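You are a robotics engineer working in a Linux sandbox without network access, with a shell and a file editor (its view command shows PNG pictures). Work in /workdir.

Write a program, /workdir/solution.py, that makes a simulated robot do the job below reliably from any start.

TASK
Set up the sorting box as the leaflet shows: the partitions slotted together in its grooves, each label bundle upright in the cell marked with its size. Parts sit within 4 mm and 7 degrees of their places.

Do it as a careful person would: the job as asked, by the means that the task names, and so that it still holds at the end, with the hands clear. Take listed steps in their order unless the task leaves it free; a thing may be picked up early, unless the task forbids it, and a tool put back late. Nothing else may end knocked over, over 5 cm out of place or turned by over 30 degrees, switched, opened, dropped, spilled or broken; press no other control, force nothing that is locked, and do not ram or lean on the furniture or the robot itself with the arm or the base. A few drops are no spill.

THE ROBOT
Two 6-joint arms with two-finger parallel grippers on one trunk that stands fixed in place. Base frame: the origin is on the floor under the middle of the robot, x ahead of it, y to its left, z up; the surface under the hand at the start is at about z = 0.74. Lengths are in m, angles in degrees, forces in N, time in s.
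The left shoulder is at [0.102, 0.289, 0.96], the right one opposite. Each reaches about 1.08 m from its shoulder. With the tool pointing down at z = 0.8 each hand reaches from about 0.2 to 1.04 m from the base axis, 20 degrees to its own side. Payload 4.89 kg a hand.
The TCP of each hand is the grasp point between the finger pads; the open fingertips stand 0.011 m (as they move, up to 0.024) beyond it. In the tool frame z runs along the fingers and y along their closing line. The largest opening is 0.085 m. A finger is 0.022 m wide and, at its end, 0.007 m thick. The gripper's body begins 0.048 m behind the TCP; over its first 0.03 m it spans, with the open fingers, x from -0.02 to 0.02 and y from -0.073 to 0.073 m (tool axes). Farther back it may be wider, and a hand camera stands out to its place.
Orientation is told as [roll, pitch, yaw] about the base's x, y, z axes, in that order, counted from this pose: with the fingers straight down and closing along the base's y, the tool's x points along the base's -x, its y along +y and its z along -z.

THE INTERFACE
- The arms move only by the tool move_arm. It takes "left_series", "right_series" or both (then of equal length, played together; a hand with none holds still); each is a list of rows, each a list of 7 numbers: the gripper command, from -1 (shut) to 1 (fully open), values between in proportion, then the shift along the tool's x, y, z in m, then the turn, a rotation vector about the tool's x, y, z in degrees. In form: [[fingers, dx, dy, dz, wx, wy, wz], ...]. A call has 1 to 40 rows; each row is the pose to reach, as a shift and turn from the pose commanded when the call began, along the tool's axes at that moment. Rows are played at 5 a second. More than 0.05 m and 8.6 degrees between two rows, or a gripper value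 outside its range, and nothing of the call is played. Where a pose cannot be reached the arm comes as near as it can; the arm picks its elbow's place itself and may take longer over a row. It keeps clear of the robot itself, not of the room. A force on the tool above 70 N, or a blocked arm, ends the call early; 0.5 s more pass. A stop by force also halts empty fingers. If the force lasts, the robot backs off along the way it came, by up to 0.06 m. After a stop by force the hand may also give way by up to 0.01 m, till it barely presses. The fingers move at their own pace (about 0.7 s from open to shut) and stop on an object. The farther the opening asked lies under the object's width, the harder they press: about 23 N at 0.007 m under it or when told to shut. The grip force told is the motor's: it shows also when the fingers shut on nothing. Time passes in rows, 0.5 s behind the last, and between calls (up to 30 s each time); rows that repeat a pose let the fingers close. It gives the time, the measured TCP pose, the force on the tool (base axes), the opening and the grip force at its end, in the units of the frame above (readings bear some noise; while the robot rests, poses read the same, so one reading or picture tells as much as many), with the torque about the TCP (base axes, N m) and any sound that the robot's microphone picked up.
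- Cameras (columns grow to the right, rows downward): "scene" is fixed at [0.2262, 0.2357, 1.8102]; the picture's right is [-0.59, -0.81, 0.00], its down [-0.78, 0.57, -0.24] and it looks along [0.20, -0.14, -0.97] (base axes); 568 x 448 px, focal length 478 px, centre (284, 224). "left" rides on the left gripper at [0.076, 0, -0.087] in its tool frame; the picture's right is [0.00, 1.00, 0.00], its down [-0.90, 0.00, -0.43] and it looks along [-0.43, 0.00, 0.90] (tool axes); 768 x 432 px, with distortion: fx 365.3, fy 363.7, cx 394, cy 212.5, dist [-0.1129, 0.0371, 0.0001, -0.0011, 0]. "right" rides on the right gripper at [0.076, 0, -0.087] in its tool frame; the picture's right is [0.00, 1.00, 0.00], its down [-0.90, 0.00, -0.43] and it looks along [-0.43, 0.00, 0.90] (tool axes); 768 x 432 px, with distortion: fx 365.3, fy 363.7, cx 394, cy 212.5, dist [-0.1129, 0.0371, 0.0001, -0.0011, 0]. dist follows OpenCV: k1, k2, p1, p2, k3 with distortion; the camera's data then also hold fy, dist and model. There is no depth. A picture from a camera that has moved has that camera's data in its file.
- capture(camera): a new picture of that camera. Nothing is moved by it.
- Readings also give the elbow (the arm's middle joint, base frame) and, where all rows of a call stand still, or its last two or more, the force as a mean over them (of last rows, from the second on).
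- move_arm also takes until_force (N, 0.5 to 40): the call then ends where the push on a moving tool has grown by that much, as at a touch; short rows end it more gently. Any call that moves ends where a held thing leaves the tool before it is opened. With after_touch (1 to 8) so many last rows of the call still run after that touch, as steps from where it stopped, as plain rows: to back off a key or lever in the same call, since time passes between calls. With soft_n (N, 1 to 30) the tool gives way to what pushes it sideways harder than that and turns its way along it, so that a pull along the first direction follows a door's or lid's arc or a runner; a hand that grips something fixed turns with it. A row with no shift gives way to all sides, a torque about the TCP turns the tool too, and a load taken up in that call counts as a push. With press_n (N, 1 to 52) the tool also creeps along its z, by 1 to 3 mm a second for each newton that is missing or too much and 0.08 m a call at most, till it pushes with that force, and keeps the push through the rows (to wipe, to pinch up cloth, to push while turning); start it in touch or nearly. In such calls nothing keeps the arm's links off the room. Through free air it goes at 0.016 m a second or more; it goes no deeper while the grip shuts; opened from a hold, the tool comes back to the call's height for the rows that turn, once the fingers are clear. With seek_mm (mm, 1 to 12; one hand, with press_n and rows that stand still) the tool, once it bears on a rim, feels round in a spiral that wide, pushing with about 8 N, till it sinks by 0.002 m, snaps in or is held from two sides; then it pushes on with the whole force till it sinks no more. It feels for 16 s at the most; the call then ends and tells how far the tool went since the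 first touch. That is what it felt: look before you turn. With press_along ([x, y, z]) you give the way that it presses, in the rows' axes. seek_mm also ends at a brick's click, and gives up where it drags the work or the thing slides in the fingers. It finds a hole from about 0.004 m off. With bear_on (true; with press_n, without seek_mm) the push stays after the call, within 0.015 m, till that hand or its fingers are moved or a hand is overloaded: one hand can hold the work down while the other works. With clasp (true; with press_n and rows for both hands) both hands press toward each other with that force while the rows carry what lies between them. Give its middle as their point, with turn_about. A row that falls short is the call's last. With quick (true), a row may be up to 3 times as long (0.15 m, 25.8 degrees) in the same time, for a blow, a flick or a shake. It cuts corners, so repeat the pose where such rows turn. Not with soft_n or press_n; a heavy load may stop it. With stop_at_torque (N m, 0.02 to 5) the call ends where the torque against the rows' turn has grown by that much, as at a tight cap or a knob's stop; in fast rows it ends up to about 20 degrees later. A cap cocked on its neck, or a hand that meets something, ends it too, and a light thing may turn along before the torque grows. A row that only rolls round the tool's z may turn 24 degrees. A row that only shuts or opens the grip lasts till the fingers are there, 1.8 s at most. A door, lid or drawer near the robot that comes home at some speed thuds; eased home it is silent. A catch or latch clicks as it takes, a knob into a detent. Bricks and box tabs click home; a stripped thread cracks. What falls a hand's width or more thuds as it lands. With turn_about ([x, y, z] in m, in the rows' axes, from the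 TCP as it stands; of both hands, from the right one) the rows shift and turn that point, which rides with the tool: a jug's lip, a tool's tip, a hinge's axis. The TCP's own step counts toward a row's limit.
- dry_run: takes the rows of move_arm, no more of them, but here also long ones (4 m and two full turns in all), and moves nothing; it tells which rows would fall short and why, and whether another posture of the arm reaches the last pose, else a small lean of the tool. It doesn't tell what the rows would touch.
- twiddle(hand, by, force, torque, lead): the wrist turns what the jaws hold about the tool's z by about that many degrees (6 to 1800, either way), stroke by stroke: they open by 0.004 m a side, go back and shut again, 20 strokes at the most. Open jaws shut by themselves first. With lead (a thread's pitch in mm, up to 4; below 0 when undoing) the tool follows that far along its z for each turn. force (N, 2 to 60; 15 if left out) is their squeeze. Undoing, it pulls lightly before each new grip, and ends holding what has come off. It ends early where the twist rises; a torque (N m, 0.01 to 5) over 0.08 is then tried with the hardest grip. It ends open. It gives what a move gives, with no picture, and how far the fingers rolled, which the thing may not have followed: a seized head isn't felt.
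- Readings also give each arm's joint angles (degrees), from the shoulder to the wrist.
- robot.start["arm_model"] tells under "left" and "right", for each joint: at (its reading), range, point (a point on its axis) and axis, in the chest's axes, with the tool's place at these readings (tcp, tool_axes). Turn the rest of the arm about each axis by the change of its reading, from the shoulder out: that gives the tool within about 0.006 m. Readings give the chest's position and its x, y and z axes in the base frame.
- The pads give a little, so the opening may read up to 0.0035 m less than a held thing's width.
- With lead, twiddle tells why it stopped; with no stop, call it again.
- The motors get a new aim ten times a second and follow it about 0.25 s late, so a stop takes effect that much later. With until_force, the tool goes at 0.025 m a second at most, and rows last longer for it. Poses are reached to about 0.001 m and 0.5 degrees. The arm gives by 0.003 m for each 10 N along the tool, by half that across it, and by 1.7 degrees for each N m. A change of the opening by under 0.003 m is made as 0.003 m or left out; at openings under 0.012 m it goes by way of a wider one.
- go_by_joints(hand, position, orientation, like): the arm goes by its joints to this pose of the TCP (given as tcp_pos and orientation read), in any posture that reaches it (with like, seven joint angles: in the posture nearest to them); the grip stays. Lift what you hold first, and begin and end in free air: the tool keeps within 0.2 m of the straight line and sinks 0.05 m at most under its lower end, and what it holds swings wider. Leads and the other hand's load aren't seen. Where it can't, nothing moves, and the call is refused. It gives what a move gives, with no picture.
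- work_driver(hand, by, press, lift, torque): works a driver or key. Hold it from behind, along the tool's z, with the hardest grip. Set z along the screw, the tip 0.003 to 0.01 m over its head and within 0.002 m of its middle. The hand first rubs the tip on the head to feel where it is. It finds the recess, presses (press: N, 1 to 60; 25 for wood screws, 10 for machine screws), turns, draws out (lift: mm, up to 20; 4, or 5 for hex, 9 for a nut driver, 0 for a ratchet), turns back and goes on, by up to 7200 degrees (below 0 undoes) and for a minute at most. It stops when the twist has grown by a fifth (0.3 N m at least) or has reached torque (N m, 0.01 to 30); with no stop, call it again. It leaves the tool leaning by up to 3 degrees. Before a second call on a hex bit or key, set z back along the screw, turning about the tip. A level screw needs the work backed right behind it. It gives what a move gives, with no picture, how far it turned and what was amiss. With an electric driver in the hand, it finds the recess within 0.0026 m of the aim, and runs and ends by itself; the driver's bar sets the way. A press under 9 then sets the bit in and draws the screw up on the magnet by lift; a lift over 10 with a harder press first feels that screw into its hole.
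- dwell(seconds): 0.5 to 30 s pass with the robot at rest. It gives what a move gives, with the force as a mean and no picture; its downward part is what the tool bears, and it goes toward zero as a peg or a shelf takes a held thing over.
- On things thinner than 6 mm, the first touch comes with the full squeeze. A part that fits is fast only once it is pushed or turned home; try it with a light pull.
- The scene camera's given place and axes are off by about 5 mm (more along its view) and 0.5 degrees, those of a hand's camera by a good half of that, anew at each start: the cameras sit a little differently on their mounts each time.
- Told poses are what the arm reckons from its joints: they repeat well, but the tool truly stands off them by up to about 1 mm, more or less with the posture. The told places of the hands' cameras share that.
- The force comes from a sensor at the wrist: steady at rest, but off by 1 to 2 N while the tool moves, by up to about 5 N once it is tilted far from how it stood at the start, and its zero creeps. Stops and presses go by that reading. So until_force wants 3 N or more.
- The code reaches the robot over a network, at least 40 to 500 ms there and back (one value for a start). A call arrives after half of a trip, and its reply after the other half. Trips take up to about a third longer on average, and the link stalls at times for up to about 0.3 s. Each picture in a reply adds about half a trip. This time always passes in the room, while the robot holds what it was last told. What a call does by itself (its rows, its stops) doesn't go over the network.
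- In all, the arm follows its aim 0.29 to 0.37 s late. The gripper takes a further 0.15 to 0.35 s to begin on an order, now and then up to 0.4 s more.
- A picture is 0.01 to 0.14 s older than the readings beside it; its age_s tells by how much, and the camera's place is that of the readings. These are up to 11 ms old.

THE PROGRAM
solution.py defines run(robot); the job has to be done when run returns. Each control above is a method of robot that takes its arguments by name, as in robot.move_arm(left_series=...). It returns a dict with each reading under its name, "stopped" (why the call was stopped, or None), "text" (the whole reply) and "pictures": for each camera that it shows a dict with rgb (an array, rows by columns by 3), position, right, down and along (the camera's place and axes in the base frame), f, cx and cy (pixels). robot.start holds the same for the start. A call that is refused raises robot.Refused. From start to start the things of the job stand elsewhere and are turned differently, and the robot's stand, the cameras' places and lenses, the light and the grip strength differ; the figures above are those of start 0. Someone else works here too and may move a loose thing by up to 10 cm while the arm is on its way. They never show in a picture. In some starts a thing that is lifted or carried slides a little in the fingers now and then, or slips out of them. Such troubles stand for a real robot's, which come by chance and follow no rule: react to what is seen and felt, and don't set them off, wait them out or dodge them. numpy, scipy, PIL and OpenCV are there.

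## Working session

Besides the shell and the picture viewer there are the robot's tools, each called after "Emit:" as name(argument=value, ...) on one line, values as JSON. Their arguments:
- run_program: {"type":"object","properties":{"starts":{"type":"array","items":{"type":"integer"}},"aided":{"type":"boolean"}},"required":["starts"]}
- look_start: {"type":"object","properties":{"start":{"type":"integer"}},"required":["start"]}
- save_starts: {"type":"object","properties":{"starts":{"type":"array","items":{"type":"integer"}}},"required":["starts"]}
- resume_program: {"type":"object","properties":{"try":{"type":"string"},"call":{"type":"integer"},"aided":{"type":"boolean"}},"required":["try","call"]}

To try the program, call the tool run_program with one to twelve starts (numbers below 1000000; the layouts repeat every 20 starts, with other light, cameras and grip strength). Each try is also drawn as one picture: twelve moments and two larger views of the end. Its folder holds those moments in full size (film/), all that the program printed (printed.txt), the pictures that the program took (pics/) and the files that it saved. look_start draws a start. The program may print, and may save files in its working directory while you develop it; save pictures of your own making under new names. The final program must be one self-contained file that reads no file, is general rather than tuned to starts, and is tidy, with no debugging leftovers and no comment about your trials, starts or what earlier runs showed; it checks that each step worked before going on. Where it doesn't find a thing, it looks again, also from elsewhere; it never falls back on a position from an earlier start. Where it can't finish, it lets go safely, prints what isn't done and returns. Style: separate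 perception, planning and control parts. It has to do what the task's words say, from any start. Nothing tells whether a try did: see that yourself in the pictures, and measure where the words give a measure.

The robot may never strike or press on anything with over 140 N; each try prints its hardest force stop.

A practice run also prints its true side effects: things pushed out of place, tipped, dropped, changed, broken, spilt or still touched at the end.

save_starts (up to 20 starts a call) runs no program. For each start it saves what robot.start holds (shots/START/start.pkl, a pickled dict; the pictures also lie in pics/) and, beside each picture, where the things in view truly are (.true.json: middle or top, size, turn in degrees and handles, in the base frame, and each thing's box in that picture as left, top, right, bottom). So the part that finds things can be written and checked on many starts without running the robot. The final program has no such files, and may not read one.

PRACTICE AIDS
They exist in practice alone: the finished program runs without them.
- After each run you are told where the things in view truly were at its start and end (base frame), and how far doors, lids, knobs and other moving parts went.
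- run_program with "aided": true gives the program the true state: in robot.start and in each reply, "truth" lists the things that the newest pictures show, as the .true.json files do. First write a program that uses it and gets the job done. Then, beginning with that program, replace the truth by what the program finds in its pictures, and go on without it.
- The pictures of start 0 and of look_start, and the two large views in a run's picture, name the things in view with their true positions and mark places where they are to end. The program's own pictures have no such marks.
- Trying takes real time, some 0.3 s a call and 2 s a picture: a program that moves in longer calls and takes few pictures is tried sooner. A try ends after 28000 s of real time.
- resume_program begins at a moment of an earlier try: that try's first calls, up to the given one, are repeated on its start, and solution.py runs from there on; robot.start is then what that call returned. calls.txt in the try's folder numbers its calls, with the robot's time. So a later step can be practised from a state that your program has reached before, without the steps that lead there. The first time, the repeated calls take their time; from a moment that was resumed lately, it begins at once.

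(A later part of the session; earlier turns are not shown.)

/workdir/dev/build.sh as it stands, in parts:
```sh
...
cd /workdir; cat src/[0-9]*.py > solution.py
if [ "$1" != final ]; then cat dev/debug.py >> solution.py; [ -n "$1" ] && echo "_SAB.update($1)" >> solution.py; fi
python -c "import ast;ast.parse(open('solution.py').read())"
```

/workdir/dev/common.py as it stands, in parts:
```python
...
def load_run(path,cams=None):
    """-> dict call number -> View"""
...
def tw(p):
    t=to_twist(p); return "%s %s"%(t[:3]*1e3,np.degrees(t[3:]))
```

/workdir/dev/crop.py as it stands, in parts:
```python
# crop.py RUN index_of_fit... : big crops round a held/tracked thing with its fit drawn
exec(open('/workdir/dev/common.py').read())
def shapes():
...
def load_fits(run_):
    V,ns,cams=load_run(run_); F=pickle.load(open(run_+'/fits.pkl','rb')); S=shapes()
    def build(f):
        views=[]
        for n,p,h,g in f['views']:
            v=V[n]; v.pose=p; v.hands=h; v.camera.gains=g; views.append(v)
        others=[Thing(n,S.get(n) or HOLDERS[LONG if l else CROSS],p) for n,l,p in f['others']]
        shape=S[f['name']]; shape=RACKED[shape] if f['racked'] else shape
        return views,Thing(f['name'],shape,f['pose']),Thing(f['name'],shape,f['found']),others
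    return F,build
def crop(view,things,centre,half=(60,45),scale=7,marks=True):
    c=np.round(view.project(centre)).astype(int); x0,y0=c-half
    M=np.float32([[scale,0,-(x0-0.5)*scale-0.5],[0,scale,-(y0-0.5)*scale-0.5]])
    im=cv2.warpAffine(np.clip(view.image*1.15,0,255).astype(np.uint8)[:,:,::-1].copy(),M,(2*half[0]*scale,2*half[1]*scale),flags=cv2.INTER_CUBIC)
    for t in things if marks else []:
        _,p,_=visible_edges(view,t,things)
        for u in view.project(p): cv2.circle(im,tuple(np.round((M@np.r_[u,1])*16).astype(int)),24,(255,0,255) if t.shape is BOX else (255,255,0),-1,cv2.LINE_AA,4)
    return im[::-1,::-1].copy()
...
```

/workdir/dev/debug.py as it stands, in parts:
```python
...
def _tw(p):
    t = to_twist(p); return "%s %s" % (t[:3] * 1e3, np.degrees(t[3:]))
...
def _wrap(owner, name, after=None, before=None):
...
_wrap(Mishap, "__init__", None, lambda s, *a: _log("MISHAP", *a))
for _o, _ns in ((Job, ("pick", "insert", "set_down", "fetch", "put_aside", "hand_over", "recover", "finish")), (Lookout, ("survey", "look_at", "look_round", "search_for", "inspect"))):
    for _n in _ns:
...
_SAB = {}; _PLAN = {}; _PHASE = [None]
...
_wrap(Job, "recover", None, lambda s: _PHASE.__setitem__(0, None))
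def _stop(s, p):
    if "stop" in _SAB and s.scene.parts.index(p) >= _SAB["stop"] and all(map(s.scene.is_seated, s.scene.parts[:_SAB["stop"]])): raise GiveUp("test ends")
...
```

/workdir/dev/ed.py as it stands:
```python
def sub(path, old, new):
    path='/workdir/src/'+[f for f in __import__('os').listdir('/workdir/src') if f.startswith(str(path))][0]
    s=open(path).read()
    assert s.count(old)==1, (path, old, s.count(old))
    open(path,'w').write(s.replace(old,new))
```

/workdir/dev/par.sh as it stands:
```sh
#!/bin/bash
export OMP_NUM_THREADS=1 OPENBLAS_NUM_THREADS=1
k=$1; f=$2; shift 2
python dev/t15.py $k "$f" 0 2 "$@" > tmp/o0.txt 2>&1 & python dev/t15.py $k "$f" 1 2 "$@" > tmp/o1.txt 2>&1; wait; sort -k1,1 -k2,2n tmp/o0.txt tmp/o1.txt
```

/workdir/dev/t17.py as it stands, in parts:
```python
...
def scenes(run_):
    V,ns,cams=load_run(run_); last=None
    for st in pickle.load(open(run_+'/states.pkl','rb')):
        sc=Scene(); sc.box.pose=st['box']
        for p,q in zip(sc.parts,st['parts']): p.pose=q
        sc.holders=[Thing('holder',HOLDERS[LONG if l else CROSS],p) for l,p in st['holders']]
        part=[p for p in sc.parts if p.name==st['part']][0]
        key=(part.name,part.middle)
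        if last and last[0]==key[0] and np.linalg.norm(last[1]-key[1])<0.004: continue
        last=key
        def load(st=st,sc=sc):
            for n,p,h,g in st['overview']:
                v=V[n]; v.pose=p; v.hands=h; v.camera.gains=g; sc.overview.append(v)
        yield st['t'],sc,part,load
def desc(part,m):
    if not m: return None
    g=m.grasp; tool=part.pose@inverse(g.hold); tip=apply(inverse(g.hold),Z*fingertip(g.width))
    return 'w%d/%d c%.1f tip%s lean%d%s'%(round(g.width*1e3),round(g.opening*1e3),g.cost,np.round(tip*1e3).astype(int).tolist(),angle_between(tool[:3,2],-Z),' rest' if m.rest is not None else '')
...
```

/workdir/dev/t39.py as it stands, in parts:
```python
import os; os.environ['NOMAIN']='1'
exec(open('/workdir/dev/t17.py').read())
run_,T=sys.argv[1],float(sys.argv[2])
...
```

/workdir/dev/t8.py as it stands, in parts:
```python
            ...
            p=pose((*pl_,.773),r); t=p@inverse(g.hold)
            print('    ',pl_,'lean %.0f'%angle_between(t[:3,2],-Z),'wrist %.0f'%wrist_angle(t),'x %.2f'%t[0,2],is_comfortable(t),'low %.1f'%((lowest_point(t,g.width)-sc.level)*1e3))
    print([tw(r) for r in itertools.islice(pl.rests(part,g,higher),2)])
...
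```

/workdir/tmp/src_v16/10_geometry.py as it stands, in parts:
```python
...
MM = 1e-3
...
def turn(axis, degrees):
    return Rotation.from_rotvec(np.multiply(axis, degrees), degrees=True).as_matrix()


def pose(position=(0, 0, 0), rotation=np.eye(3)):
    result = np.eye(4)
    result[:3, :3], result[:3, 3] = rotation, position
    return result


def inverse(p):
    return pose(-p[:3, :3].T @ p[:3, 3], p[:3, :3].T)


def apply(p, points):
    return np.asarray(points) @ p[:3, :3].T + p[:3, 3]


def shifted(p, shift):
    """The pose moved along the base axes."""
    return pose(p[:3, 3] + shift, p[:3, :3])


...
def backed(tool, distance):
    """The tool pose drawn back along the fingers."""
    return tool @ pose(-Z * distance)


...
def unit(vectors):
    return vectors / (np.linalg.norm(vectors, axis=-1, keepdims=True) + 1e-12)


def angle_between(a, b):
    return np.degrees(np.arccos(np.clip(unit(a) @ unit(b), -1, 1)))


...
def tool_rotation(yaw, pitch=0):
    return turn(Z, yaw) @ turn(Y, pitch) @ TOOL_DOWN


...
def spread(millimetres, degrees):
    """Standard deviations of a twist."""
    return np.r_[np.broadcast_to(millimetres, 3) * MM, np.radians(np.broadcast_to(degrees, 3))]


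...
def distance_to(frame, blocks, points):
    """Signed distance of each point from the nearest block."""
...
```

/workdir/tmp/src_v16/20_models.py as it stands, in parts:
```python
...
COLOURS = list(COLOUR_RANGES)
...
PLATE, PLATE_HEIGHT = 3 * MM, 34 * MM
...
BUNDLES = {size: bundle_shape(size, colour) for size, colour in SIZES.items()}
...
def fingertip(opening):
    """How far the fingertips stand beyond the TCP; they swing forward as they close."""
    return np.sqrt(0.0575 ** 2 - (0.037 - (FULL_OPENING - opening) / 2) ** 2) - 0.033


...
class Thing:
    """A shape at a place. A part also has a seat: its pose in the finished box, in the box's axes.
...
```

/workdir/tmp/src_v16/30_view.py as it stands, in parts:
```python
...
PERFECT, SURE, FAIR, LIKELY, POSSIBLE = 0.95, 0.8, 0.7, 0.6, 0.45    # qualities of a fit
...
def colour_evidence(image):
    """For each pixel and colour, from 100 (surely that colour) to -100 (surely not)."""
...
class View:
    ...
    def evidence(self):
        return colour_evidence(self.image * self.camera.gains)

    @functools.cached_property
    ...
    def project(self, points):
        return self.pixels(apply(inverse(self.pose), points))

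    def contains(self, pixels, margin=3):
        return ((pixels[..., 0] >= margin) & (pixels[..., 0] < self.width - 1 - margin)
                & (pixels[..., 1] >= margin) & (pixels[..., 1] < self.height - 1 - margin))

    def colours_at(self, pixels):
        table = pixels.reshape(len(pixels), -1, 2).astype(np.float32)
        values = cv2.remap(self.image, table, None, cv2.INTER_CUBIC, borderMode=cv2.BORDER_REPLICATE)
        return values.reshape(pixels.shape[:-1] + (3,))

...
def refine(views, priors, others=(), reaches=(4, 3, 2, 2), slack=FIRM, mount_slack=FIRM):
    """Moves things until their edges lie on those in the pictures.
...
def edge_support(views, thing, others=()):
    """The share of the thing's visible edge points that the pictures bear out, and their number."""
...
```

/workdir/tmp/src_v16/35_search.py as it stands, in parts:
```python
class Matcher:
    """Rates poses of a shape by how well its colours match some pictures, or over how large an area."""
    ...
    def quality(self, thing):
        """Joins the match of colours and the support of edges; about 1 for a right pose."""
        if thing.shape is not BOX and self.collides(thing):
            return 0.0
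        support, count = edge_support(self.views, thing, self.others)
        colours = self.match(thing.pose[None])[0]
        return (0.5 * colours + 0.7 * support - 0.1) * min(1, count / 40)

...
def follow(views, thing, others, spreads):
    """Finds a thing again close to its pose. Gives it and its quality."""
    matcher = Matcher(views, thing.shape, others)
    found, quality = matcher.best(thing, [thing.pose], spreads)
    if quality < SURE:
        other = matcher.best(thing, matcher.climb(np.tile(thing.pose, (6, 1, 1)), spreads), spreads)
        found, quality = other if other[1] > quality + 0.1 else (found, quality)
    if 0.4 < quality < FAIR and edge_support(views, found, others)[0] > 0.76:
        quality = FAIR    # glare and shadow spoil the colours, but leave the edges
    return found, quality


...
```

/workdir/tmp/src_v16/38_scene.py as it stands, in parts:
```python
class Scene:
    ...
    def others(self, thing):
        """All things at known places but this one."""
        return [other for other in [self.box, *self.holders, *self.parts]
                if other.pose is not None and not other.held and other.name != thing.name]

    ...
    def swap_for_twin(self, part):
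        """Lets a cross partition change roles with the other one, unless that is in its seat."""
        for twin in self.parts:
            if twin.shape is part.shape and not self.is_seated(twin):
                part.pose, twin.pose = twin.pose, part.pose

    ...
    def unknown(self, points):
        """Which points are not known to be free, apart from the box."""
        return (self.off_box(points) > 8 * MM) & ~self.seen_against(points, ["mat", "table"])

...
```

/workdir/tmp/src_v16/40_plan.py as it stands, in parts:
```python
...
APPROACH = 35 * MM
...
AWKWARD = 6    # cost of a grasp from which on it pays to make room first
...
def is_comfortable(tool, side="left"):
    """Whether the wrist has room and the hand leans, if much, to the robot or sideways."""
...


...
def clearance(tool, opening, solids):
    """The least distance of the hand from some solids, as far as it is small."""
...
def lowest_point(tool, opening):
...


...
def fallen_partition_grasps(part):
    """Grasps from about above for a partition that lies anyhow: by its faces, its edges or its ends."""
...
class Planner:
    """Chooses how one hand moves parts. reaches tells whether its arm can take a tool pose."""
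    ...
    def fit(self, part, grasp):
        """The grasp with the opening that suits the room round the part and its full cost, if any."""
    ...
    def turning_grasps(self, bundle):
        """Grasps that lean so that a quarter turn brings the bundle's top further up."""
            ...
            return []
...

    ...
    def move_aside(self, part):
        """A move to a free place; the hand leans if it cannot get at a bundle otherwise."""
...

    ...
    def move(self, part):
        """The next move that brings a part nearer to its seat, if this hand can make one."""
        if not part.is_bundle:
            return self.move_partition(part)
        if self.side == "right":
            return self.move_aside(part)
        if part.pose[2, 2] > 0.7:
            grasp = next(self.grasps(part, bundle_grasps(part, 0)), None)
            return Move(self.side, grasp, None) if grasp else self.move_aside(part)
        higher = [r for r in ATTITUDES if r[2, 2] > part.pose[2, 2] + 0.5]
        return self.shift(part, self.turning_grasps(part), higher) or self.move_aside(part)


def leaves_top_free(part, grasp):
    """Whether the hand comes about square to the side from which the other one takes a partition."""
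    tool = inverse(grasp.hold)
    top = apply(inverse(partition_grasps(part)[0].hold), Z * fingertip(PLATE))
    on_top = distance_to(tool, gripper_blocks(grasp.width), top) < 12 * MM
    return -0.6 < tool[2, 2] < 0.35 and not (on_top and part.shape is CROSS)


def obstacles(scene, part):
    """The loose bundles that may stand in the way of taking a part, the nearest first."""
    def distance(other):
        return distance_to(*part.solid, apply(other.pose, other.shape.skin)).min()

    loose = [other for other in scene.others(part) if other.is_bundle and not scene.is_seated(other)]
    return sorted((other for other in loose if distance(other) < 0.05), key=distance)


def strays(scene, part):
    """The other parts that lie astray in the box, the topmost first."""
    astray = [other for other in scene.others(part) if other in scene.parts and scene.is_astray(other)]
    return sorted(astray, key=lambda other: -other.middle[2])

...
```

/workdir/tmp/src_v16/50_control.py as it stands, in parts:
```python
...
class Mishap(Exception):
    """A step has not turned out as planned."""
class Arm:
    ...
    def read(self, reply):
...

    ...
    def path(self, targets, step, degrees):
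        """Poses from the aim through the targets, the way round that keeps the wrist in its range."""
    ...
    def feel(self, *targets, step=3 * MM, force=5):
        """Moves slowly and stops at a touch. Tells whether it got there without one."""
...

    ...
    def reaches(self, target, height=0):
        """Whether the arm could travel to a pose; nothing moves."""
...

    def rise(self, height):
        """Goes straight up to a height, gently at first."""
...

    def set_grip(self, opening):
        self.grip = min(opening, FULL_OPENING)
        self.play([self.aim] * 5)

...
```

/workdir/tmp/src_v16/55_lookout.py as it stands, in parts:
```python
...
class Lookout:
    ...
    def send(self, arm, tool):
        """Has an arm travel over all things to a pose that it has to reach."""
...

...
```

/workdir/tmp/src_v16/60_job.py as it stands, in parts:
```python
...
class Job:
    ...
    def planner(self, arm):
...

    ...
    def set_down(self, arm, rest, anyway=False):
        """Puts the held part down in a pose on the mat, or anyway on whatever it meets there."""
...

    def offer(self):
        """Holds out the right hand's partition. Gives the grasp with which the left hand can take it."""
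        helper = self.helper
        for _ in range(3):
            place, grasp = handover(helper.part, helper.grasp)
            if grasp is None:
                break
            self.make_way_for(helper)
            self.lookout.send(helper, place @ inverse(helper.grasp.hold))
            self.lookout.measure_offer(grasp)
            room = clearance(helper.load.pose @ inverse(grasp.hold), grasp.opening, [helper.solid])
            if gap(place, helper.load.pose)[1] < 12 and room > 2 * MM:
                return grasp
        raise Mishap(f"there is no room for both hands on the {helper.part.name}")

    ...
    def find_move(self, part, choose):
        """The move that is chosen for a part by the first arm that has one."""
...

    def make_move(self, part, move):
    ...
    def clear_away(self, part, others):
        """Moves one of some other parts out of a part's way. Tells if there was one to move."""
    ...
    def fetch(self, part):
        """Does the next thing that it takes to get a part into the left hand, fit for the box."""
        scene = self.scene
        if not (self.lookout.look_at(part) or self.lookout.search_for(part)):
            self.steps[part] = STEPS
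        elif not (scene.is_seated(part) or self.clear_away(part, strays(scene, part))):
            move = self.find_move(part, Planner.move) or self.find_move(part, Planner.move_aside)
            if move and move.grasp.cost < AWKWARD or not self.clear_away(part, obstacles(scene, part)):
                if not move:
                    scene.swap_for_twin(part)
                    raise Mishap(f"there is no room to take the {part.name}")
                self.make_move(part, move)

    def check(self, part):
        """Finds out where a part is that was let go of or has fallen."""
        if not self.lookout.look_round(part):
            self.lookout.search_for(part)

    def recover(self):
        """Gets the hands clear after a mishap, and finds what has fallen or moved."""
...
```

```bash
cd /workdir && cat > dev/t43.py <<'EOF'
# why candidates fail at a recorded state: t43.py run t
import os; os.environ['NOMAIN']='1'
exec(open('/workdir/dev/t17.py').read().replace("if last and last[0]==key[0]","if 0 and last[0]==key[0]"))
run_,T=sys.argv[1],float(sys.argv[2])
for t,sc,part,load in scenes(run_):
    if abs(t-T)>3: continue
    load(); print(t,tw(part.pose),'level',sc.level*1e3,'low',apply(part.pose,part.shape.corners)[:,2].min()*1e3)
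    print(apply(part.pose,part.shape.corners)*1e3)
    for o in sc.others(part): print(o.name,o.middle*1e3)
    P=Planner(sc,'left',lambda t:True,collections.defaultdict(list)); seen=set(); out=[]
    for g in fallen_partition_grasps(part):
        tool=part.pose@inverse(g.hold); tip=apply(inverse(g.hold),Z*fingertip(g.width))
        key=tuple(np.round(np.r_[tip*1e3,tool[:3,2]*100]))
        if key in seen: continue
        seen.add(key)
        head=lowest_point(tool,g.width)-sc.level
        res=[]
        for m in (0,3,5):
            op=g.width+2*m*MM
            res.append(min((clearance(tool,op,[o.solid]),o.name) for o in sc.others(part)))
        out.append((min(head+g.sink/3,res[0][0],res[1][0]),'w%d c%.1f tip%s lean%d slope %.0f head %.1f sink %d'%(g.width*1e3+.5,g.cost,np.round(tip*1e3,1).tolist(),angle_between(tool[:3,2],-Z),90-angle_between(tool[:3,1],Z),head*1e3,g.sink*1e3),[(round(a*1e3,1),b[:8]) for a,b in res], P.fit(part,g) is not None))
    for o in sorted(out,key=lambda o:-o[0])[:22]: print('%.1f'%(o[0]*1e3),*o[1:])
    break
EOF
OMP_NUM_THREADS=1 python dev/t43.py runs/034_start355 296.9 | sed 's/np.float64//g'
```

```text
296.9 [474.48 108.96 750.66] [51.76 56.74 81.67] level 748.6286364833311 low 748.8142467188813
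[[481.06  36.25 749.7 ]
 [512.75  38.96 761.74]
 [480.    36.17 752.5 ]
 [511.69  38.89 764.54]
 [468.95 181.74 748.81]
 [500.64 184.45 760.85]
 [467.89 181.67 751.62]
 [499.58 184.38 763.66]]
box [431.82   4.96 771.63]
holder [506.77 168.34 753.29]
holder [356.53 168.17 753.23]
holder [431.51 168.16 753.56]
left cross partition [356.58 168.12 770.73]
right cross partition [431.51 168.15 771.06]
bundle S [ 346.82 -135.04  772.63]
bundle M [ 556.11 -199.04  771.96]
bundle L [309.59  -6.08 771.9 ]
bundle XL [393.67 126.12 772.87]
bundle XXL [ 451.82 -150.04  772.63]
bundle XXXL [539.09 -63.86 772.43]
3.2 w3 c8.2 tip[-69.5, -1.8, 26.7] lean49 slope 49 head 3.2 sink 0 [((24.2), 'box'), ((22.1), 'box'), ((20.8), 'box')] False
3.2 w3 c8.5 tip[-74.5, -1.8, 26.6] lean49 slope 49 head 3.2 sink 0 [((24.5), 'box'), ((22.5), 'box'), ((21.2), 'box')] False
3.2 w3 c8.0 tip[-62.5, -1.7, 26.7] lean49 slope 49 head 3.2 sink 0 [((23.6), 'box'), ((21.6), 'box'), ((20.3), 'box')] False
3.1 w3 c7.8 tip[-55.6, -1.7, 26.8] lean49 slope 49 head 3.1 sink 0 [((23.1), 'box'), ((21.1), 'box'), ((19.8), 'box')] False
3.1 w3 c7.6 tip[-48.7, -1.7, 26.8] lean49 slope 49 head 3.1 sink 0 [((22.6), 'box'), ((20.5), 'box'), ((19.2), 'box')] False
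3.0 w3 c7.4 tip[-41.7, -1.7, 26.8] lean49 slope 49 head 3.0 sink 0 [((22.0), 'box'), ((19.9), 'box'), ((18.6), 'box')] False
3.0 w3 c7.4 tip[-34.8, -1.7, 26.8] lean49 slope 49 head 3.0 sink 0 [((20.1), 'holder'), ((19.5), 'box'), ((18.2), 'box')] False
3.0 w3 c7.2 tip[-27.9, -1.7, 26.7] lean49 slope 49 head 3.0 sink 0 [((13.3), 'holder'), ((13.0), 'holder'), ((13.0), 'holder')] False
2.9 w3 c7.0 tip[-21.0, -1.7, 26.8] lean49 slope 49 head 2.9 sink 0 [((6.3), 'holder'), ((6.1), 'holder'), ((6.1), 'holder')] False
2.9 w3 c8.0 tip[-57.3, -1.1, 29.9] lean51 slope 49 head 2.9 sink 0 [((20.1), 'bundle X'), ((20.1), 'bundle X'), ((20.1), 'bundle X')] False
2.8 w3 c7.8 tip[-43.0, -1.0, 29.8] lean51 slope 49 head 2.8 sink 0 [((20.0), 'bundle X'), ((20.0), 'bundle X'), ((20.0), 'bundle X')] False
2.8 w3 c8.2 tip[-63.4, -1.0, 29.3] lean51 slope 49 head 2.8 sink 0 [((23.3), 'box'), ((21.2), 'box'), ((19.9), 'box')] False
2.8 w3 c7.6 tip[-28.8, -0.9, 29.6] lean51 slope 49 head 2.8 sink 0 [((14.7), 'holder'), ((14.6), 'holder'), ((14.5), 'holder')] False
2.7 w3 c8.3 tip[-64.1, -1.1, 29.2] lean51 slope 49 head 2.7 sink 0 [((19.5), 'bundle X'), ((19.5), 'bundle X'), ((19.5), 'bundle X')] False
2.7 w3 c7.8 tip[-49.3, -1.1, 29.5] lean51 slope 49 head 2.7 sink 0 [((22.3), 'box'), ((20.3), 'box'), ((19.0), 'box')] False
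2.6 w3 c7.1 tip[-21.1, -1.1, 29.8] lean51 slope 49 head 2.6 sink 0 [((3.7), 'holder'), ((3.0), 'holder'), ((3.0), 'holder')] False
2.6 w3 c7.4 tip[-35.2, -1.2, 29.6] lean51 slope 49 head 2.6 sink 0 [((16.6), 'holder'), ((16.5), 'holder'), ((16.5), 'holder')] False
2.6 w3 c8.6 tip[-75.9, -1.1, 28.6] lean51 slope 49 head 2.6 sink 0 [((23.7), 'box'), ((21.6), 'box'), ((20.3), 'box')] False
2.5 w3 c7.9 tip[-49.9, -1.1, 29.1] lean51 slope 49 head 2.5 sink 0 [((19.4), 'bundle X'), ((19.4), 'bundle X'), ((19.4), 'bundle X')] False
2.4 w3 c8.3 tip[-70.7, -1.2, 28.5] lean51 slope 49 head 2.4 sink 0 [((23.3), 'box'), ((21.2), 'box'), ((19.9), 'box')] False
2.4 w3 c7.5 tip[-35.7, -1.2, 29.0] lean51 slope 49 head 2.4 sink 0 [((19.3), 'bundle X'), ((19.3), 'bundle X'), ((18.8), 'box')] False
2.4 w3 c7.3 tip[-28.3, -1.1, 29.0] lean51 slope 49 head 2.4 sink 0 [((10.0), 'holder'), ((9.7), 'holder'), ((9.7), 'holder')] False
```

```bash
cd /workdir && sed -i 's/        if key in seen: continue/        if key in seen or g.width<float(os.environ.get("W",0))*MM: continue/' dev/t43.py && W=10 OMP_NUM_THREADS=1 python dev/t43.py runs/034_start355 296.9 | sed 's/np.float64//g' | tail -22
```

```text
-0.3 w34 c5.4 tip[21.0, -0.1, 16.9] lean23 slope 15 head -1.6 sink 4 [((1.0), 'bundle X'), ((-0.3), 'bundle X'), ((-1.0), 'bundle X')] False
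-0.5 w34 c4.4 tip[0.0, -2.0, 16.7] lean14 slope 15 head -0.0 sink 4 [((0.8), 'box'), ((-0.5), 'bundle X'), ((-1.2), 'bundle X')] False
-0.5 w34 c7.0 tip[42.7, 3.8, 17.3] lean38 slope 15 head -0.9 sink 4 [((0.9), 'bundle X'), ((-0.5), 'bundle X'), ((-1.2), 'bundle X')] False
-0.5 w34 c5.7 tip[27.8, 0.6, 17.0] lean23 slope 15 head -1.0 sink 4 [((0.8), 'bundle X'), ((-0.5), 'bundle X'), ((-1.3), 'bundle X')] False
-0.7 w34 c4.6 tip[6.9, -2.0, 16.7] lean14 slope 15 head -0.1 sink 4 [((0.8), 'bundle X'), ((-0.7), 'bundle X'), ((-1.7), 'bundle X')] False
-0.7 w34 c5.4 tip[-13.8, 0.7, 17.0] lean23 slope 15 head -0.7 sink 4 [((-0.4), 'box'), ((-0.7), 'bundle X'), ((-1.7), 'bundle X')] False
-0.8 w34 c3.4 tip[0.0, -4.2, 16.6] lean14 slope 15 head -2.1 sink 4 [((-0.0), 'holder'), ((-0.4), 'bundle X'), ((-1.2), 'bundle X')] False
-0.8 w34 c5.8 tip[35.0, -0.2, 16.9] lean23 slope 15 head -1.8 sink 4 [((0.3), 'bundle X'), ((-0.8), 'bundle X'), ((-1.7), 'bundle X')] False
-0.9 w34 c3.6 tip[6.9, -4.2, 16.6] lean14 slope 15 head -2.2 sink 4 [((-0.1), 'holder'), ((-0.6), 'bundle X'), ((-1.6), 'bundle X')] False
-0.9 w34 c4.9 tip[13.8, -2.0, 16.7] lean14 slope 15 head -0.1 sink 4 [((0.2), 'right cr'), ((-0.9), 'bundle X'), ((-1.9), 'bundle X')] False
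-0.9 w34 c6.0 tip[41.8, 0.4, 16.9] lean23 slope 15 head -1.3 sink 4 [((0.0), 'right cr'), ((-0.9), 'bundle X'), ((-1.8), 'bundle X')] False
-1.0 w34 c5.1 tip[-7.0, 0.1, 16.9] lean23 slope 15 head -1.3 sink 4 [((0.5), 'bundle X'), ((-1.0), 'bundle X'), ((-2.0), 'bundle X')] False
-1.0 w34 c6.1 tip[-0.2, -0.7, 16.7] lean19 slope 9 head 0.3 sink 4 [((-1.0), 'holder'), ((-0.7), 'holder'), ((-0.1), 'holder')] False
-1.1 w34 c6.1 tip[-14.4, -0.9, 16.7] lean19 slope 9 head 0.2 sink 4 [((-1.0), 'box'), ((-1.1), 'box'), ((-1.1), 'box')] False
-1.1 w34 c6.1 tip[14.4, -0.8, 16.7] lean19 slope 9 head 0.1 sink 4 [((-1.1), 'holder'), ((-1.1), 'holder'), ((-0.5), 'box')] False
-1.3 w34 c5.9 tip[44.0, 2.1, 17.1] lean38 slope 15 head -2.6 sink 4 [((0.0), 'holder'), ((-0.7), 'bundle X'), ((-1.5), 'bundle X')] False
-1.3 w34 c4.3 tip[-14.4, -1.4, 16.8] lean23 slope 15 head -2.7 sink 4 [((-1.0), 'box'), ((-1.1), 'box'), ((-1.7), 'bundle X')] False
-1.4 w34 c5.5 tip[34.5, -2.0, 16.7] lean14 slope 15 head -0.3 sink 4 [((0.1), 'right cr'), ((-1.4), 'bundle X'), ((-2.4), 'bundle X')] False
-1.4 w34 c5.1 tip[27.6, -2.0, 16.7] lean14 slope 15 head -0.2 sink 4 [((0.1), 'bundle X'), ((-1.4), 'bundle X'), ((-2.4), 'bundle X')] False
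-1.4 w34 c5.1 tip[20.7, -2.0, 16.7] lean14 slope 15 head -0.2 sink 4 [((0.1), 'bundle X'), ((-1.4), 'bundle X'), ((-2.2), 'bundle X')] False
-1.4 w34 c6.4 tip[28.5, -0.9, 16.6] lean19 slope 9 head -0.1 sink 4 [((-1.4), 'holder'), ((-0.2), 'holder'), ((-0.5), 'holder')] False
-1.4 w34 c3.9 tip[13.8, -4.2, 16.6] lean14 slope 15 head -2.2 sink 4 [((-1.3), 'right cr'), ((-1.4), 'right cr'), ((-1.9), 'bundle X')] False
```

```bash
cd /workdir && cat dev/t15.py dev/crop.py; cat > dev/t44.py <<'EOF'
# colours on a bundle at a given pose in the first survey: t44.py run size x y yaw
exec(open('/workdir/dev/common.py').read())
run=sys.argv[1]
V,ns,cams=load_run(run); F=pickle.load(open(run+'/fits.pkl','rb'))
f=[f for f in F if f['name']=='bundle '+sys.argv[2] and f['kind']=='search'][0]
views=[]
for n,p,h,g in f['views']:
    v=V[n]; v.pose=p; v.camera.gains=g; views.append(v)
best=None
for yaw in range(0,180,10):
  for dx in (-6,0,6):
   for dy in (-6,0,6):
    th=Thing('b',BUNDLES[sys.argv[2]],pose(((float(sys.argv[3])+dx)*MM,(float(sys.argv[4])+dy)*MM,0.7727),turn(Z,yaw)))
    s=edge_support(views,th)[0]
    if best is None or s>best[0]: best=(s,th)
th=best[1]; refine(views,{th:spread(4,4)}); refine(views,{th:spread(4,4)}); print(tw(th.pose),edge_support(views,th),Matcher(views,th.shape,[]).quality(th))
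for v in views:
    pts=apply(th.pose,th.shape.spots); nn=th.shape.spot_normals@th.pose[:3,:3].T
    ok=((nn*unit(v.eye-pts)).sum(1)>0.3); px=v.project(pts); ok&=v.contains(px)
    for nor in np.unique(th.shape.spot_normals,axis=0):
      for c in np.unique(th.shape.spot_colours):
        s=ok&(th.shape.spot_normals@nor>0.9)&(th.shape.spot_colours==c)
        if s.sum():
            raw=np.median(v.colours_at(px[s]),0); hsv=cv2.cvtColor((raw*v.camera.gains).astype(np.float32)[None,None],cv2.COLOR_RGB2HSV)[0,0]
            e=v.evidence[(px[s][:,1]+.5).astype(int),(px[s][:,0]+.5).astype(int),c].mean()
            print('  ',nor,COLOURS[c],raw.round(),hsv,round(e))
EOF
OMP_NUM_THREADS=1 python dev/t44.py runs/034_start357 XXXL 460 -140
```

```text
# replay of stored fits with the present code: t15.py KIND part-filter i n runs...
__name__='x'
exec(open('/workdir/dev/crop.py').read())
kind,flt,i,n=sys.argv[1],sys.argv[2],int(sys.argv[3]),int(sys.argv[4]); out={}; k=0
for run_ in sys.argv[5:]:
    F,build=load_fits(run_)
    for f in F:
        if f['kind']!=kind or flt not in f['name']: continue
        k+=1
        if k%n!=i: continue
        views,thing,old,others=build(f); t0=time.time(); rest=list(f['rest'])
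        if kind=='fallen' and os.environ.get('AREA'): rest[0]=square(np.mean(rest[0],0),float(os.environ['AREA']))
        found,q=dict(fallen=search_fallen,search=search,follow=follow)[kind](views,thing,others,*rest)
        d=np.linalg.norm(found.middle-old.middle)*1e3 if found and old.pose is not None else -1
        if os.environ.get('ALL') or d>1.5 and max(q,f['q'])>0.45 or q<f['q']-0.1 and f['q']>0.45:
            print(run_[5:],f['t'],f['name'][:11],'R'*f['racked'],len(views),'old %.2f new %.2f'%(f['q'],q),found and 's%.2f'%edge_support(views,found,others)[0],'moved %.1f'%d,found and np.round(found.middle*1e3),'%.0fs'%(time.time()-t0),flush=True)
        if found: out[run_[5:],f['t']]=found.pose
print('cases',k//n)
pickle.dump(out,open('tmp/re_%s_%d.pkl'%(kind,i),'wb'))
# crop.py RUN index_of_fit... : big crops round a held/tracked thing with its fit drawn
exec(open('/workdir/dev/common.py').read())
def shapes():
    d={p.name:p.shape for p in parts_in_order()}; d['box']=BOX; return d
def load_fits(run_):
    V,ns,cams=load_run(run_); F=pickle.load(open(run_+'/fits.pkl','rb')); S=shapes()
    def build(f):
        views=[]
        for n,p,h,g in f['views']:
            v=V[n]; v.pose=p; v.hands=h; v.camera.gains=g; views.append(v)
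        others=[Thing(n,S.get(n) or HOLDERS[LONG if l else CROSS],p) for n,l,p in f['others']]
        shape=S[f['name']]; shape=RACKED[shape] if f['racked'] else shape
        return views,Thing(f['name'],shape,f['pose']),Thing(f['name'],shape,f['found']),others
    return F,build
def crop(view,things,centre,half=(60,45),scale=7,marks=True):
    c=np.round(view.project(centre)).astype(int); x0,y0=c-half
    M=np.float32([[scale,0,-(x0-0.5)*scale-0.5],[0,scale,-(y0-0.5)*scale-0.5]])
    im=cv2.warpAffine(np.clip(view.image*1.15,0,255).astype(np.uint8)[:,:,::-1].copy(),M,(2*half[0]*scale,2*half[1]*scale),flags=cv2.INTER_CUBIC)
    for t in things if marks else []:
        _,p,_=visible_edges(view,t,things)
        for u in view.project(p): cv2.circle(im,tuple(np.round((M@np.r_[u,1])*16).astype(int)),24,(255,0,255) if t.shape is BOX else (255,255,0),-1,cv2.LINE_AA,4)
    return im[::-1,::-1].copy()
if __name__=='__main__':
    F,build=load_fits(sys.argv[1]); rows=[]
    for t in map(float,sys.argv[3:]):
        f=[f for f in F if abs(f['t']-t)<0.06 and f['name']!='box'][-1]
        views,_,found,others=build(f)
        rows.append(np.hstack([crop(v,[found]+others,apply(found.pose,np.zeros(3)),(80,60),5) for v in views[:2]]))
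    cv2.imwrite(sys.argv[2],np.vstack(rows))
[ 454.53 -141.12  772.16] [  0.5    2.31 119.99] (np.float64(0.6009852216748769), 1015) 0.21506563520071983
   [0. 0. 1.] white [252. 252. 244.] [222.89   0.21 263.84] 32
   [0. 0. 1.] black [111. 114.  87.] [132.36   0.09 101.07] -70
   [0. 0. 1.] white [255. 255. 252.] [224.28   0.23 271.76] 18
   [0. 0. 1.] black [86. 99. 72.] [144.12   0.2   88.27] -24
   [0. 0. 1.] white [255. 255. 246.] [222.5    0.21 265.44] 18
   [0. 0. 1.] black [ 95. 121.  87.] [151.79   0.27 107.02] -68
   [1. 0. 0.] black [107. 116.  89.] [151.62   0.15 103.28] -54
   [-0. -1. -0.] white [63. 59. 44.] [63.7   0.08 52.04] -72
   [-0. -1. -0.] black [63. 58. 42.] [62.42  0.13 51.88] 60
   [0. 0. 1.] white [255. 255. 252.] [224.45   0.23 272.07] 19
   [0. 0. 1.] black [96. 93. 70.] [91.61  0.08 82.4 ] -26
   [1. 0. 0.] black [205. 194. 157.] [136.29   0.02 172.19] -100
   [-0. -1. -0.] white [41. 37. 28.] [49.28  0.11 33.85] -98
   [-0. -1. -0.] black [53. 56. 33.] [84.78  0.27 49.37] 28
   [0. 0. 1.] white [247. 246. 237.] [223.48   0.2  255.73] 33
   [0. 0. 1.] black [80. 78. 58.] [89.38  0.1  69.52] -28
   [1. 0. 0.] black [170. 158. 126.] [ 59.32   0.03 140.56] -95
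   [0. 0. 1.] white [255. 255. 251.] [224.29   0.23 271.44] 14
   [0. 0. 1.] black [ 98. 110.  81.] [144.32   0.17  97.77] -48
```

```bash
cd /workdir && python - <<'EOF'
exec(open('/workdir/dev/ed.py').read())
sub(30,"""        return colour_evidence(self.image * self.camera.gains)
""","""        gains = self.camera.gains    # what is overexposed in all colours is to stay white
        return colour_evidence(np.minimum(self.image * gains, 255 * gains.min()))
""")
sub(35,"""    if 0.4 < quality < FAIR and edge_support(views, found, others)[0] > 0.76:
""","""    if 0.2 < quality < FAIR and edge_support(views, found, others)[0] > max(0.76, 1.16 - quality):
""")
EOF
export OMP_NUM_THREADS=1; time ALL=1 dev/par.sh search bundle runs/034_start357;  python dev/t44.py runs/034_start357 S 488 -204 | head -3
```

```text
034_start357 35.2 bundle L  6 old 0.89 new 0.88 s0.95 moved 0.0 [594.  30. 773.] 1s
034_start357 35.2 bundle M  6 old 0.82 new 0.82 s0.95 moved 0.0 [ 425. -205.  772.] 2s
034_start357 35.2 bundle S  6 old 0.44 new 0.72 s0.91 moved 2.2 [ 485. -204.  772.] 2s
034_start357 35.2 bundle XL  6 old 0.78 new 0.78 s0.94 moved 0.0 [354.  70. 773.] 1s
034_start357 35.2 bundle XXL  6 old 0.58 new 0.58 s0.96 moved 0.0 [ 299. -187.  754.] 1s
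034_start357 35.2 bundle XXXL  6 old 0.30 new 0.85 s0.92 moved 312.1 [ 450. -144.  772.] 3s
034_start357 410.7 bundle S  6 old 0.48 new 0.76 s0.91 moved 2.0 [ 485. -204.  772.] 2s
034_start357 410.7 bundle XXXL  6 old 0.28 new 0.88 s0.93 moved 301.1 [ 450. -143.  772.] 3s
034_start357 498.5 bundle S  6 old 0.34 new 0.74 s0.92 moved 6.7 [ 485. -204.  772.] 2s
034_start357 498.5 bundle XXXL  6 old 0.32 new 0.87 s0.94 moved 317.4 [ 450. -144.  772.] 3s
cases 5
cases 5
[ 486.27 -203.33  772.11] [  3.74   1.45 151.02] (np.float64(0.5405701754385965), 912) 0.3666782986245597
   [-0. -1. -0.] yellow [165. 130.  33.] [ 47.39   0.74 136.17] 100
   [-0. -1. -0.] black [147. 118.  35.] [ 47.73   0.69 121.52] -45
real	0m12.741s
user	0m21.059s
sys	0m0.396s
```

```bash
cd /workdir && cat > dev/t45.py <<'EOF'
__name__='x'
exec(open('/workdir/dev/crop.py').read())
i=int(sys.argv[1]); n=0
for k,run_ in enumerate(sorted(glob.glob('runs/02[4-9]_*')+glob.glob('runs/03*'))):
    if k%2!=i or not os.path.exists(run_+'/fits.pkl'): continue
    F,build=load_fits(run_)
    for f in F:
        if f['kind']=='follow' and 0.2<f['q']<=0.4:
            try: views,thing,found,others=build(f)
            except Exception as e: continue
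            s,c=edge_support(views,found,others); n+=1
            if s>0.7: print(run_[5:],f['t'],f['name'],len(views),'q%.2f s%.2f n%d'%(f['q'],s,c),'LIFT'*int(s>1.16-f['q']),flush=True)
print('cases',n)
EOF
export OMP_NUM_THREADS=1; time (python dev/t45.py 0 > tmp/o0.txt & python dev/t45.py 1 > tmp/o1.txt; wait); sort tmp/o0.txt tmp/o1.txt | cut -c1-120 | head -70
```

```text
024_start222 1433.2 long partition 4 q0.36 s0.86 n71 LIFT
024_start228 982.6 long partition 4 q0.25 s0.82 n78 
024_start229 1415.5 long partition 4 q0.34 s0.83 n106 LIFT
024_start230 1399.3 long partition 4 q0.29 s0.87 n90 
025_start222 1419.2 long partition 4 q0.38 s0.86 n86 LIFT
025_start227 35.6 long partition 6 q0.22 s0.71 n1014 
025_start233 1031.5 long partition 4 q0.29 s0.90 n86 LIFT
025_start240 1090.4 long partition 4 q0.35 s0.86 n99 LIFT
025_start240 37.8 long partition 6 q0.23 s0.76 n1033 
025_start243 1452.5 long partition 4 q0.27 s0.83 n103 
025_start244 1110.5 long partition 4 q0.20 s0.76 n121 
025_start257 1101.7 long partition 4 q0.38 s0.88 n86 LIFT
025_start258 1094.1 long partition 4 q0.35 s0.84 n94 LIFT
026_start261 912.5 long partition 4 q0.26 s0.82 n119 
026_start266 1256.5 long partition 4 q0.23 s0.74 n68 
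026_start268 1659.5 long partition 4 q0.24 s0.75 n102 
026_start270 1117.9 long partition 4 q0.40 s0.82 n93 LIFT
026_start271 1420.5 long partition 4 q0.26 s0.87 n75 
026_start274 1074.5 long partition 4 q0.32 s0.83 n94 
026_start279 1007.3 long partition 4 q0.34 s0.84 n101 LIFT
027_start303 921.7 long partition 4 q0.35 s0.83 n114 LIFT
027_start304 1109.7 long partition 4 q0.20 s0.76 n92 
027_start306 680.3 long partition 4 q0.28 s0.73 n85 
027_start307 665.6 long partition 4 q0.33 s0.83 n90 LIFT
027_start311 663.2 long partition 4 q0.31 s0.88 n94 LIFT
027_start315 798.9 long partition 4 q0.31 s0.84 n100 
027_start317 782.0 long partition 4 q0.32 s0.87 n99 LIFT
027_start318 713.7 long partition 4 q0.25 s0.84 n95 
028_start313 44.3 long partition 6 q0.21 s0.75 n1173 
028_start313 868.8 long partition 4 q0.27 s0.79 n120 
028_start320 622.0 long partition 4 q0.34 s0.83 n81 LIFT
028_start321 886.0 long partition 4 q0.25 s0.73 n84 
028_start334 801.6 long partition 4 q0.29 s0.82 n95 
028_start339 767.6 long partition 4 q0.38 s0.78 n99 LIFT
029_start341 972.9 long partition 4 q0.25 s0.78 n100 
029_start342 34.7 long partition 6 q0.24 s0.71 n1057 
029_start346 805.2 long partition 4 q0.26 s0.75 n118 
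029_start347 957.4 long partition 4 q0.36 s0.87 n93 LIFT
032_start352 211.0 long partition 6 q0.25 s0.71 n994 
032_start352 29.9 long partition 6 q0.24 s0.70 n996 
034_start357 410.7 long partition 6 q0.38 s0.96 n1302 LIFT
034_start357 410.7 long partition 6 q0.38 s0.96 n1302 LIFT
034_start357 498.5 long partition 6 q0.36 s0.95 n1254 LIFT
cases 33
cases 42
real	0m4.063s
user	0m5.876s
sys	0m0.362s
```

```bash
cd /workdir && cat > dev/t46.py <<'EOF'
__name__='x'
exec(open('/workdir/dev/crop.py').read())
i=int(sys.argv[1]); n=0
for k,run_ in enumerate(sorted(glob.glob('runs/02[2-9]_*')+glob.glob('runs/03*'))):
    if k%2!=i or not os.path.exists(run_+'/fits.pkl'): continue
    F,build=load_fits(run_)
    t0=[f['t'] for f in F if f['name']=='bundle S'][0]
    for f in F:
        if f['kind']=='follow' and (f['q']==0.7 or f['t']==t0 and f['q']>0.2 and f['name']!='box'):
            try: views,thing,found,others=build(f)
            except Exception as e: continue
            s,c=edge_support(views,found,others); q=Matcher(views,found.shape,others).quality(found); n+=1
            if q+s<1.3 and not (f['name'].startswith('long') and c<200): print(run_[5:],f['t'],f['name'],len(views),'q%.2f s%.2f sum %.2f n%d'%(q,s,q+s,c),'FIRST'*int(f['t']==t0),flush=True)
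print('cases',n)
EOF
export OMP_NUM_THREADS=1; time (python dev/t46.py 0 > tmp/o0.txt & python dev/t46.py 1 > tmp/o1.txt; wait); sort tmp/o0.txt tmp/o1.txt | cut -c1-120 | head -70
```

```text
025_start222 39.6 long partition 6 q0.21 s0.69 sum 0.90 n996 FIRST
025_start227 35.6 long partition 6 q0.22 s0.71 sum 0.93 n1014 FIRST
025_start233 32.4 right cross partition 6 q0.21 s0.60 sum 0.81 n480 FIRST
025_start240 37.8 long partition 6 q0.23 s0.76 sum 0.99 n1033 FIRST
028_start313 44.3 long partition 6 q0.21 s0.75 sum 0.96 n1173 FIRST
028_start321 36.4 left cross partition 6 q0.22 s0.58 sum 0.80 n409 FIRST
028_start321 36.4 right cross partition 6 q0.24 s0.58 sum 0.82 n483 FIRST
028_start332 32.4 long partition 6 q0.20 s0.66 sum 0.86 n1219 FIRST
028_start339 33.5 long partition 6 q0.23 s0.69 sum 0.92 n994 FIRST
029_start340 36.6 right cross partition 6 q0.21 s0.56 sum 0.77 n480 FIRST
029_start342 34.7 long partition 6 q0.24 s0.71 sum 0.95 n1057 FIRST
032_start348 32.1 right cross partition 6 q0.23 s0.57 sum 0.81 n480 FIRST
032_start352 29.9 long partition 6 q0.24 s0.70 sum 0.95 n996 FIRST
034_start342 34.7 long partition 6 q0.22 s0.66 sum 0.88 n967 FIRST
034_start366 34.0 long partition 6 q0.21 s0.66 sum 0.87 n980 FIRST
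cases 102
cases 90
real	0m41.913s
user	1m13.938s
sys	0m3.057s
```

```bash
cd /workdir && python - <<'EOF'
exec(open('/workdir/dev/ed.py').read())
sub(35,"""    if 0.2 < quality < FAIR and edge_support(views, found, others)[0] > max(0.76, 1.16 - quality):
""","""    if quality < FAIR and edge_support(views, found, others)[0] > max(0.76, 1.2 - quality):
""")
sub(40,'''def obstacles(scene, part):
    """The loose bundles that may stand in the way of taking a part, the nearest first."""''','''def obstacles(scene, part, reach):
    """The loose bundles that stand within some reach of a part, the nearest first."""''')
sub(40,"if distance(other) < 0.05), key=distance)","if distance(other) < reach), key=distance)")
sub(40,'''        return self.shift(part, self.turning_grasps(part), higher) or self.move_aside(part)
''','''        return self.shift(part, self.turning_grasps(part), higher) or self.move_aside(part)

    def drags(self, part):
        """Tool poses in which shut fingers press on a partition, each with a shift that pulls it free."""
        solids = [other.solid for other in self.scene.others(part)]
        outline = apply(part.pose, part.shape.skin)

        def room(shift):
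            return np.min([distance_to(*solid, outline + shift) for solid in solids], axis=0)

        def cost(shift):
            rubs = min(room(shift * k / 6).min() for k in range(1, 7)) < min(room(0).min(), 0) - 1 * MM
            return rubs + self.scene.unknown(outline + shift).mean() / 50 - room(shift).clip(max=0.04).mean()

        shifts = [turn(Z, yaw) @ X * length for yaw in range(0, 360, 15) for length in (0.03, 0.06)]
        spots = apply(part.pose, [(x * MM, 0, z * MM) for x in (0, -24, 24) for z in (21, 12, 28, 6)])
        for shift, lean, spot, yaw in itertools.product(
                sorted(shifts, key=cost)[:3], (0, 15, 30), spots, range(0, 360, 45)):
            tool = backed(pose(spot + Z * PLATE, tool_rotation(yaw, lean)), fingertip(0))
            way = (shifted(tool, shift * share) for share in (0, 0.5, 1))
            if (is_comfortable(tool, self.side) and all(clearance(place, 0, solids) > 4 * MM for place in way)
                    and self.reaches(tool)):
                yield tool, shift
''')
sub(60,'''    def offer(self):''','''    def drag(self, part):
        """Pulls a partition from where the fingers cannot get round it, if they can get on top."""
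        arm = self.arm
        for tool, shift in itertools.islice(self.planner(arm).drags(part), 1):
            arm.grip = 0
            self.lookout.send(arm, backed(tool, 2 * APPROACH))
            arm.feel(backed(tool, -10 * MM), step=2 * MM, force=4)
            arm.wipe(shift)
            part.pose = shifted(part.pose, shift)
            self.rise(arm)

    def offer(self):''')
sub(60,'''            move = self.find_move(part, Planner.move) or self.find_move(part, Planner.move_aside)
            if move and move.grasp.cost < AWKWARD or not self.clear_away(part, obstacles(scene, part)):
                if not move:
                    scene.swap_for_twin(part)
                    raise Mishap(f"there is no room to take the {part.name}")
                self.make_move(part, move)
''','''            move = self.find_move(part, Planner.move) or self.find_move(part, Planner.move_aside)
            near = obstacles(scene, part, 0.05 if move else 0.09)
            if (not move or move.grasp.cost > AWKWARD) and self.clear_away(part, near):
                return
            if move:
                self.make_move(part, move)
            elif part.is_bundle:
                raise Mishap(f"there is no room to take the {part.name}")
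            else:
                self.drag(part)
                self.check(part)
                scene.swap_for_twin(part)
''')
sub(50,'''    def set_grip(self, opening):''','''    def wipe(self, shift):
        """Moves by a shift while the fingertips press lightly on what they touch."""
        self.move(shifted(self.aim, shift), step=4 * MM, press_n=4)
        self.aim = self.pose

    def set_grip(self, opening):''')
s=open('dev/debug.py').read()
s=s.replace('''def _stop(s, p):''','''_BESIDE = []
def _beside(job):
    """Lets the partition tip over next to the box."""
    arm, scene = job.arm, job.scene
    if "beside" not in _SAB or _BESIDE or arm.part is not scene.parts[_SAB.get("which", 0)]: return
    _BESIDE.append(1); rng = np.random.default_rng(int(abs(sum(job.lookout.robot.start["left_tcp_pos"])) * 1e4) + _SAB.get("seed", 0))
    part, d = arm.part, rng.choice(_SAB["beside"])
    options = [scene.box.pose @ pose((x * MM, s * (43.5 + d) * MM, 0.5 * MM), turn(X, s * 10) @ turn(Z, h)) for s in (1, -1) for h in (0, 180) for x in (0, 8, -8)]
    solids = [o.solid for o in scene.others(part) if o is not scene.box]
    ok = [r for r in options if is_comfortable(r @ inverse(arm.grasp.hold))]
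    rest = max(ok, key=lambda r: min(clearance(r @ inverse(arm.grasp.hold), 0.012, solids), min(distance_to(*s, apply(r, part.shape.skin)).min() for s in solids)))
    print("SABOTAGE beside", d, _tw(inverse(scene.box.pose) @ rest))
    arm.grasp = arm.grasp._replace(opening=0.012); job.set_down(arm, rest, True); job.check(part); raise Mishap("SABOTAGE beside")
_wrap(Job, "insert", None, _beside)
def _stop(s, p):''')
s=s.replace('"hand_over", "recover"','"hand_over", "drag", "recover"')
open('dev/debug.py','w').write(s)
EOF
cat > dev/t47.py <<'EOF'
# drags for made-up poses next to the box
import os; os.environ['NOMAIN']='1'
exec(open('/workdir/dev/t17.py').read().replace("if last and last[0]==key[0]","if 0 and last[0]==key[0]"))
for t,sc,part,load in scenes('runs/034_start355'):
    if abs(t-296.9)>3: continue
    load(); P=Planner(sc,'left',lambda t:True,collections.defaultdict(list))
    b=sc.box.pose
    for name,p in [('355',part.pose)]+[('d%d s%d'%(d,s),b@pose((0,s*(43.5+d)*MM,1.5*MM),turn(X,s*np.degrees(np.arcsin(min(1,(d-1)/34)))))) for d in (42,30,20,10) for s in (1,-1)]:
        part.pose=p; t0=time.time(); r=next(P.drags(part),None); t1=time.time()
        m=P.move_aside(part)
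        print(name,r and (apply(inverse(p),apply(r[0],Z*fingertip(0)))*1e3,'lean %.0f'%angle_between(r[0][:3,2],-Z),r[1]*1e3),'%.1fs'%(t1-t0),desc(part,m))
    break
EOF
OMP_NUM_THREADS=1 python dev/t47.py
```

```text
355 (array([-0.02,  2.81, 29.06]), 'lean 0', array([  7.76, -28.98,   0.  ])) 1.2s None
d42 s1 (array([-0.  ,  3.  , 11.99]), 'lean 0', array([ 7.76, 28.98,  0.  ])) 0.8s None
d42 s-1 (array([-24.  ,  -3.  ,  12.01]), 'lean 0', array([-15.  ,  25.98,   0.  ])) 1.0s None
d30 s1 (array([-0.  ,  2.56, 13.56]), 'lean 0', array([30.  , 51.96,  0.  ])) 0.9s None
d30 s-1 (array([-0.  , -2.55, 13.57]), 'lean 0', array([-21.21, -21.21,   0.  ])) 2.1s None
d20 s1 (array([-0.  ,  1.68,  8.48]), 'lean 15', array([42.43, 42.43,  0.  ])) 1.4s None
d20 s-1 None 4.2s None
d10 s1 None 4.1s None
d10 s-1 None 4.1s None
```

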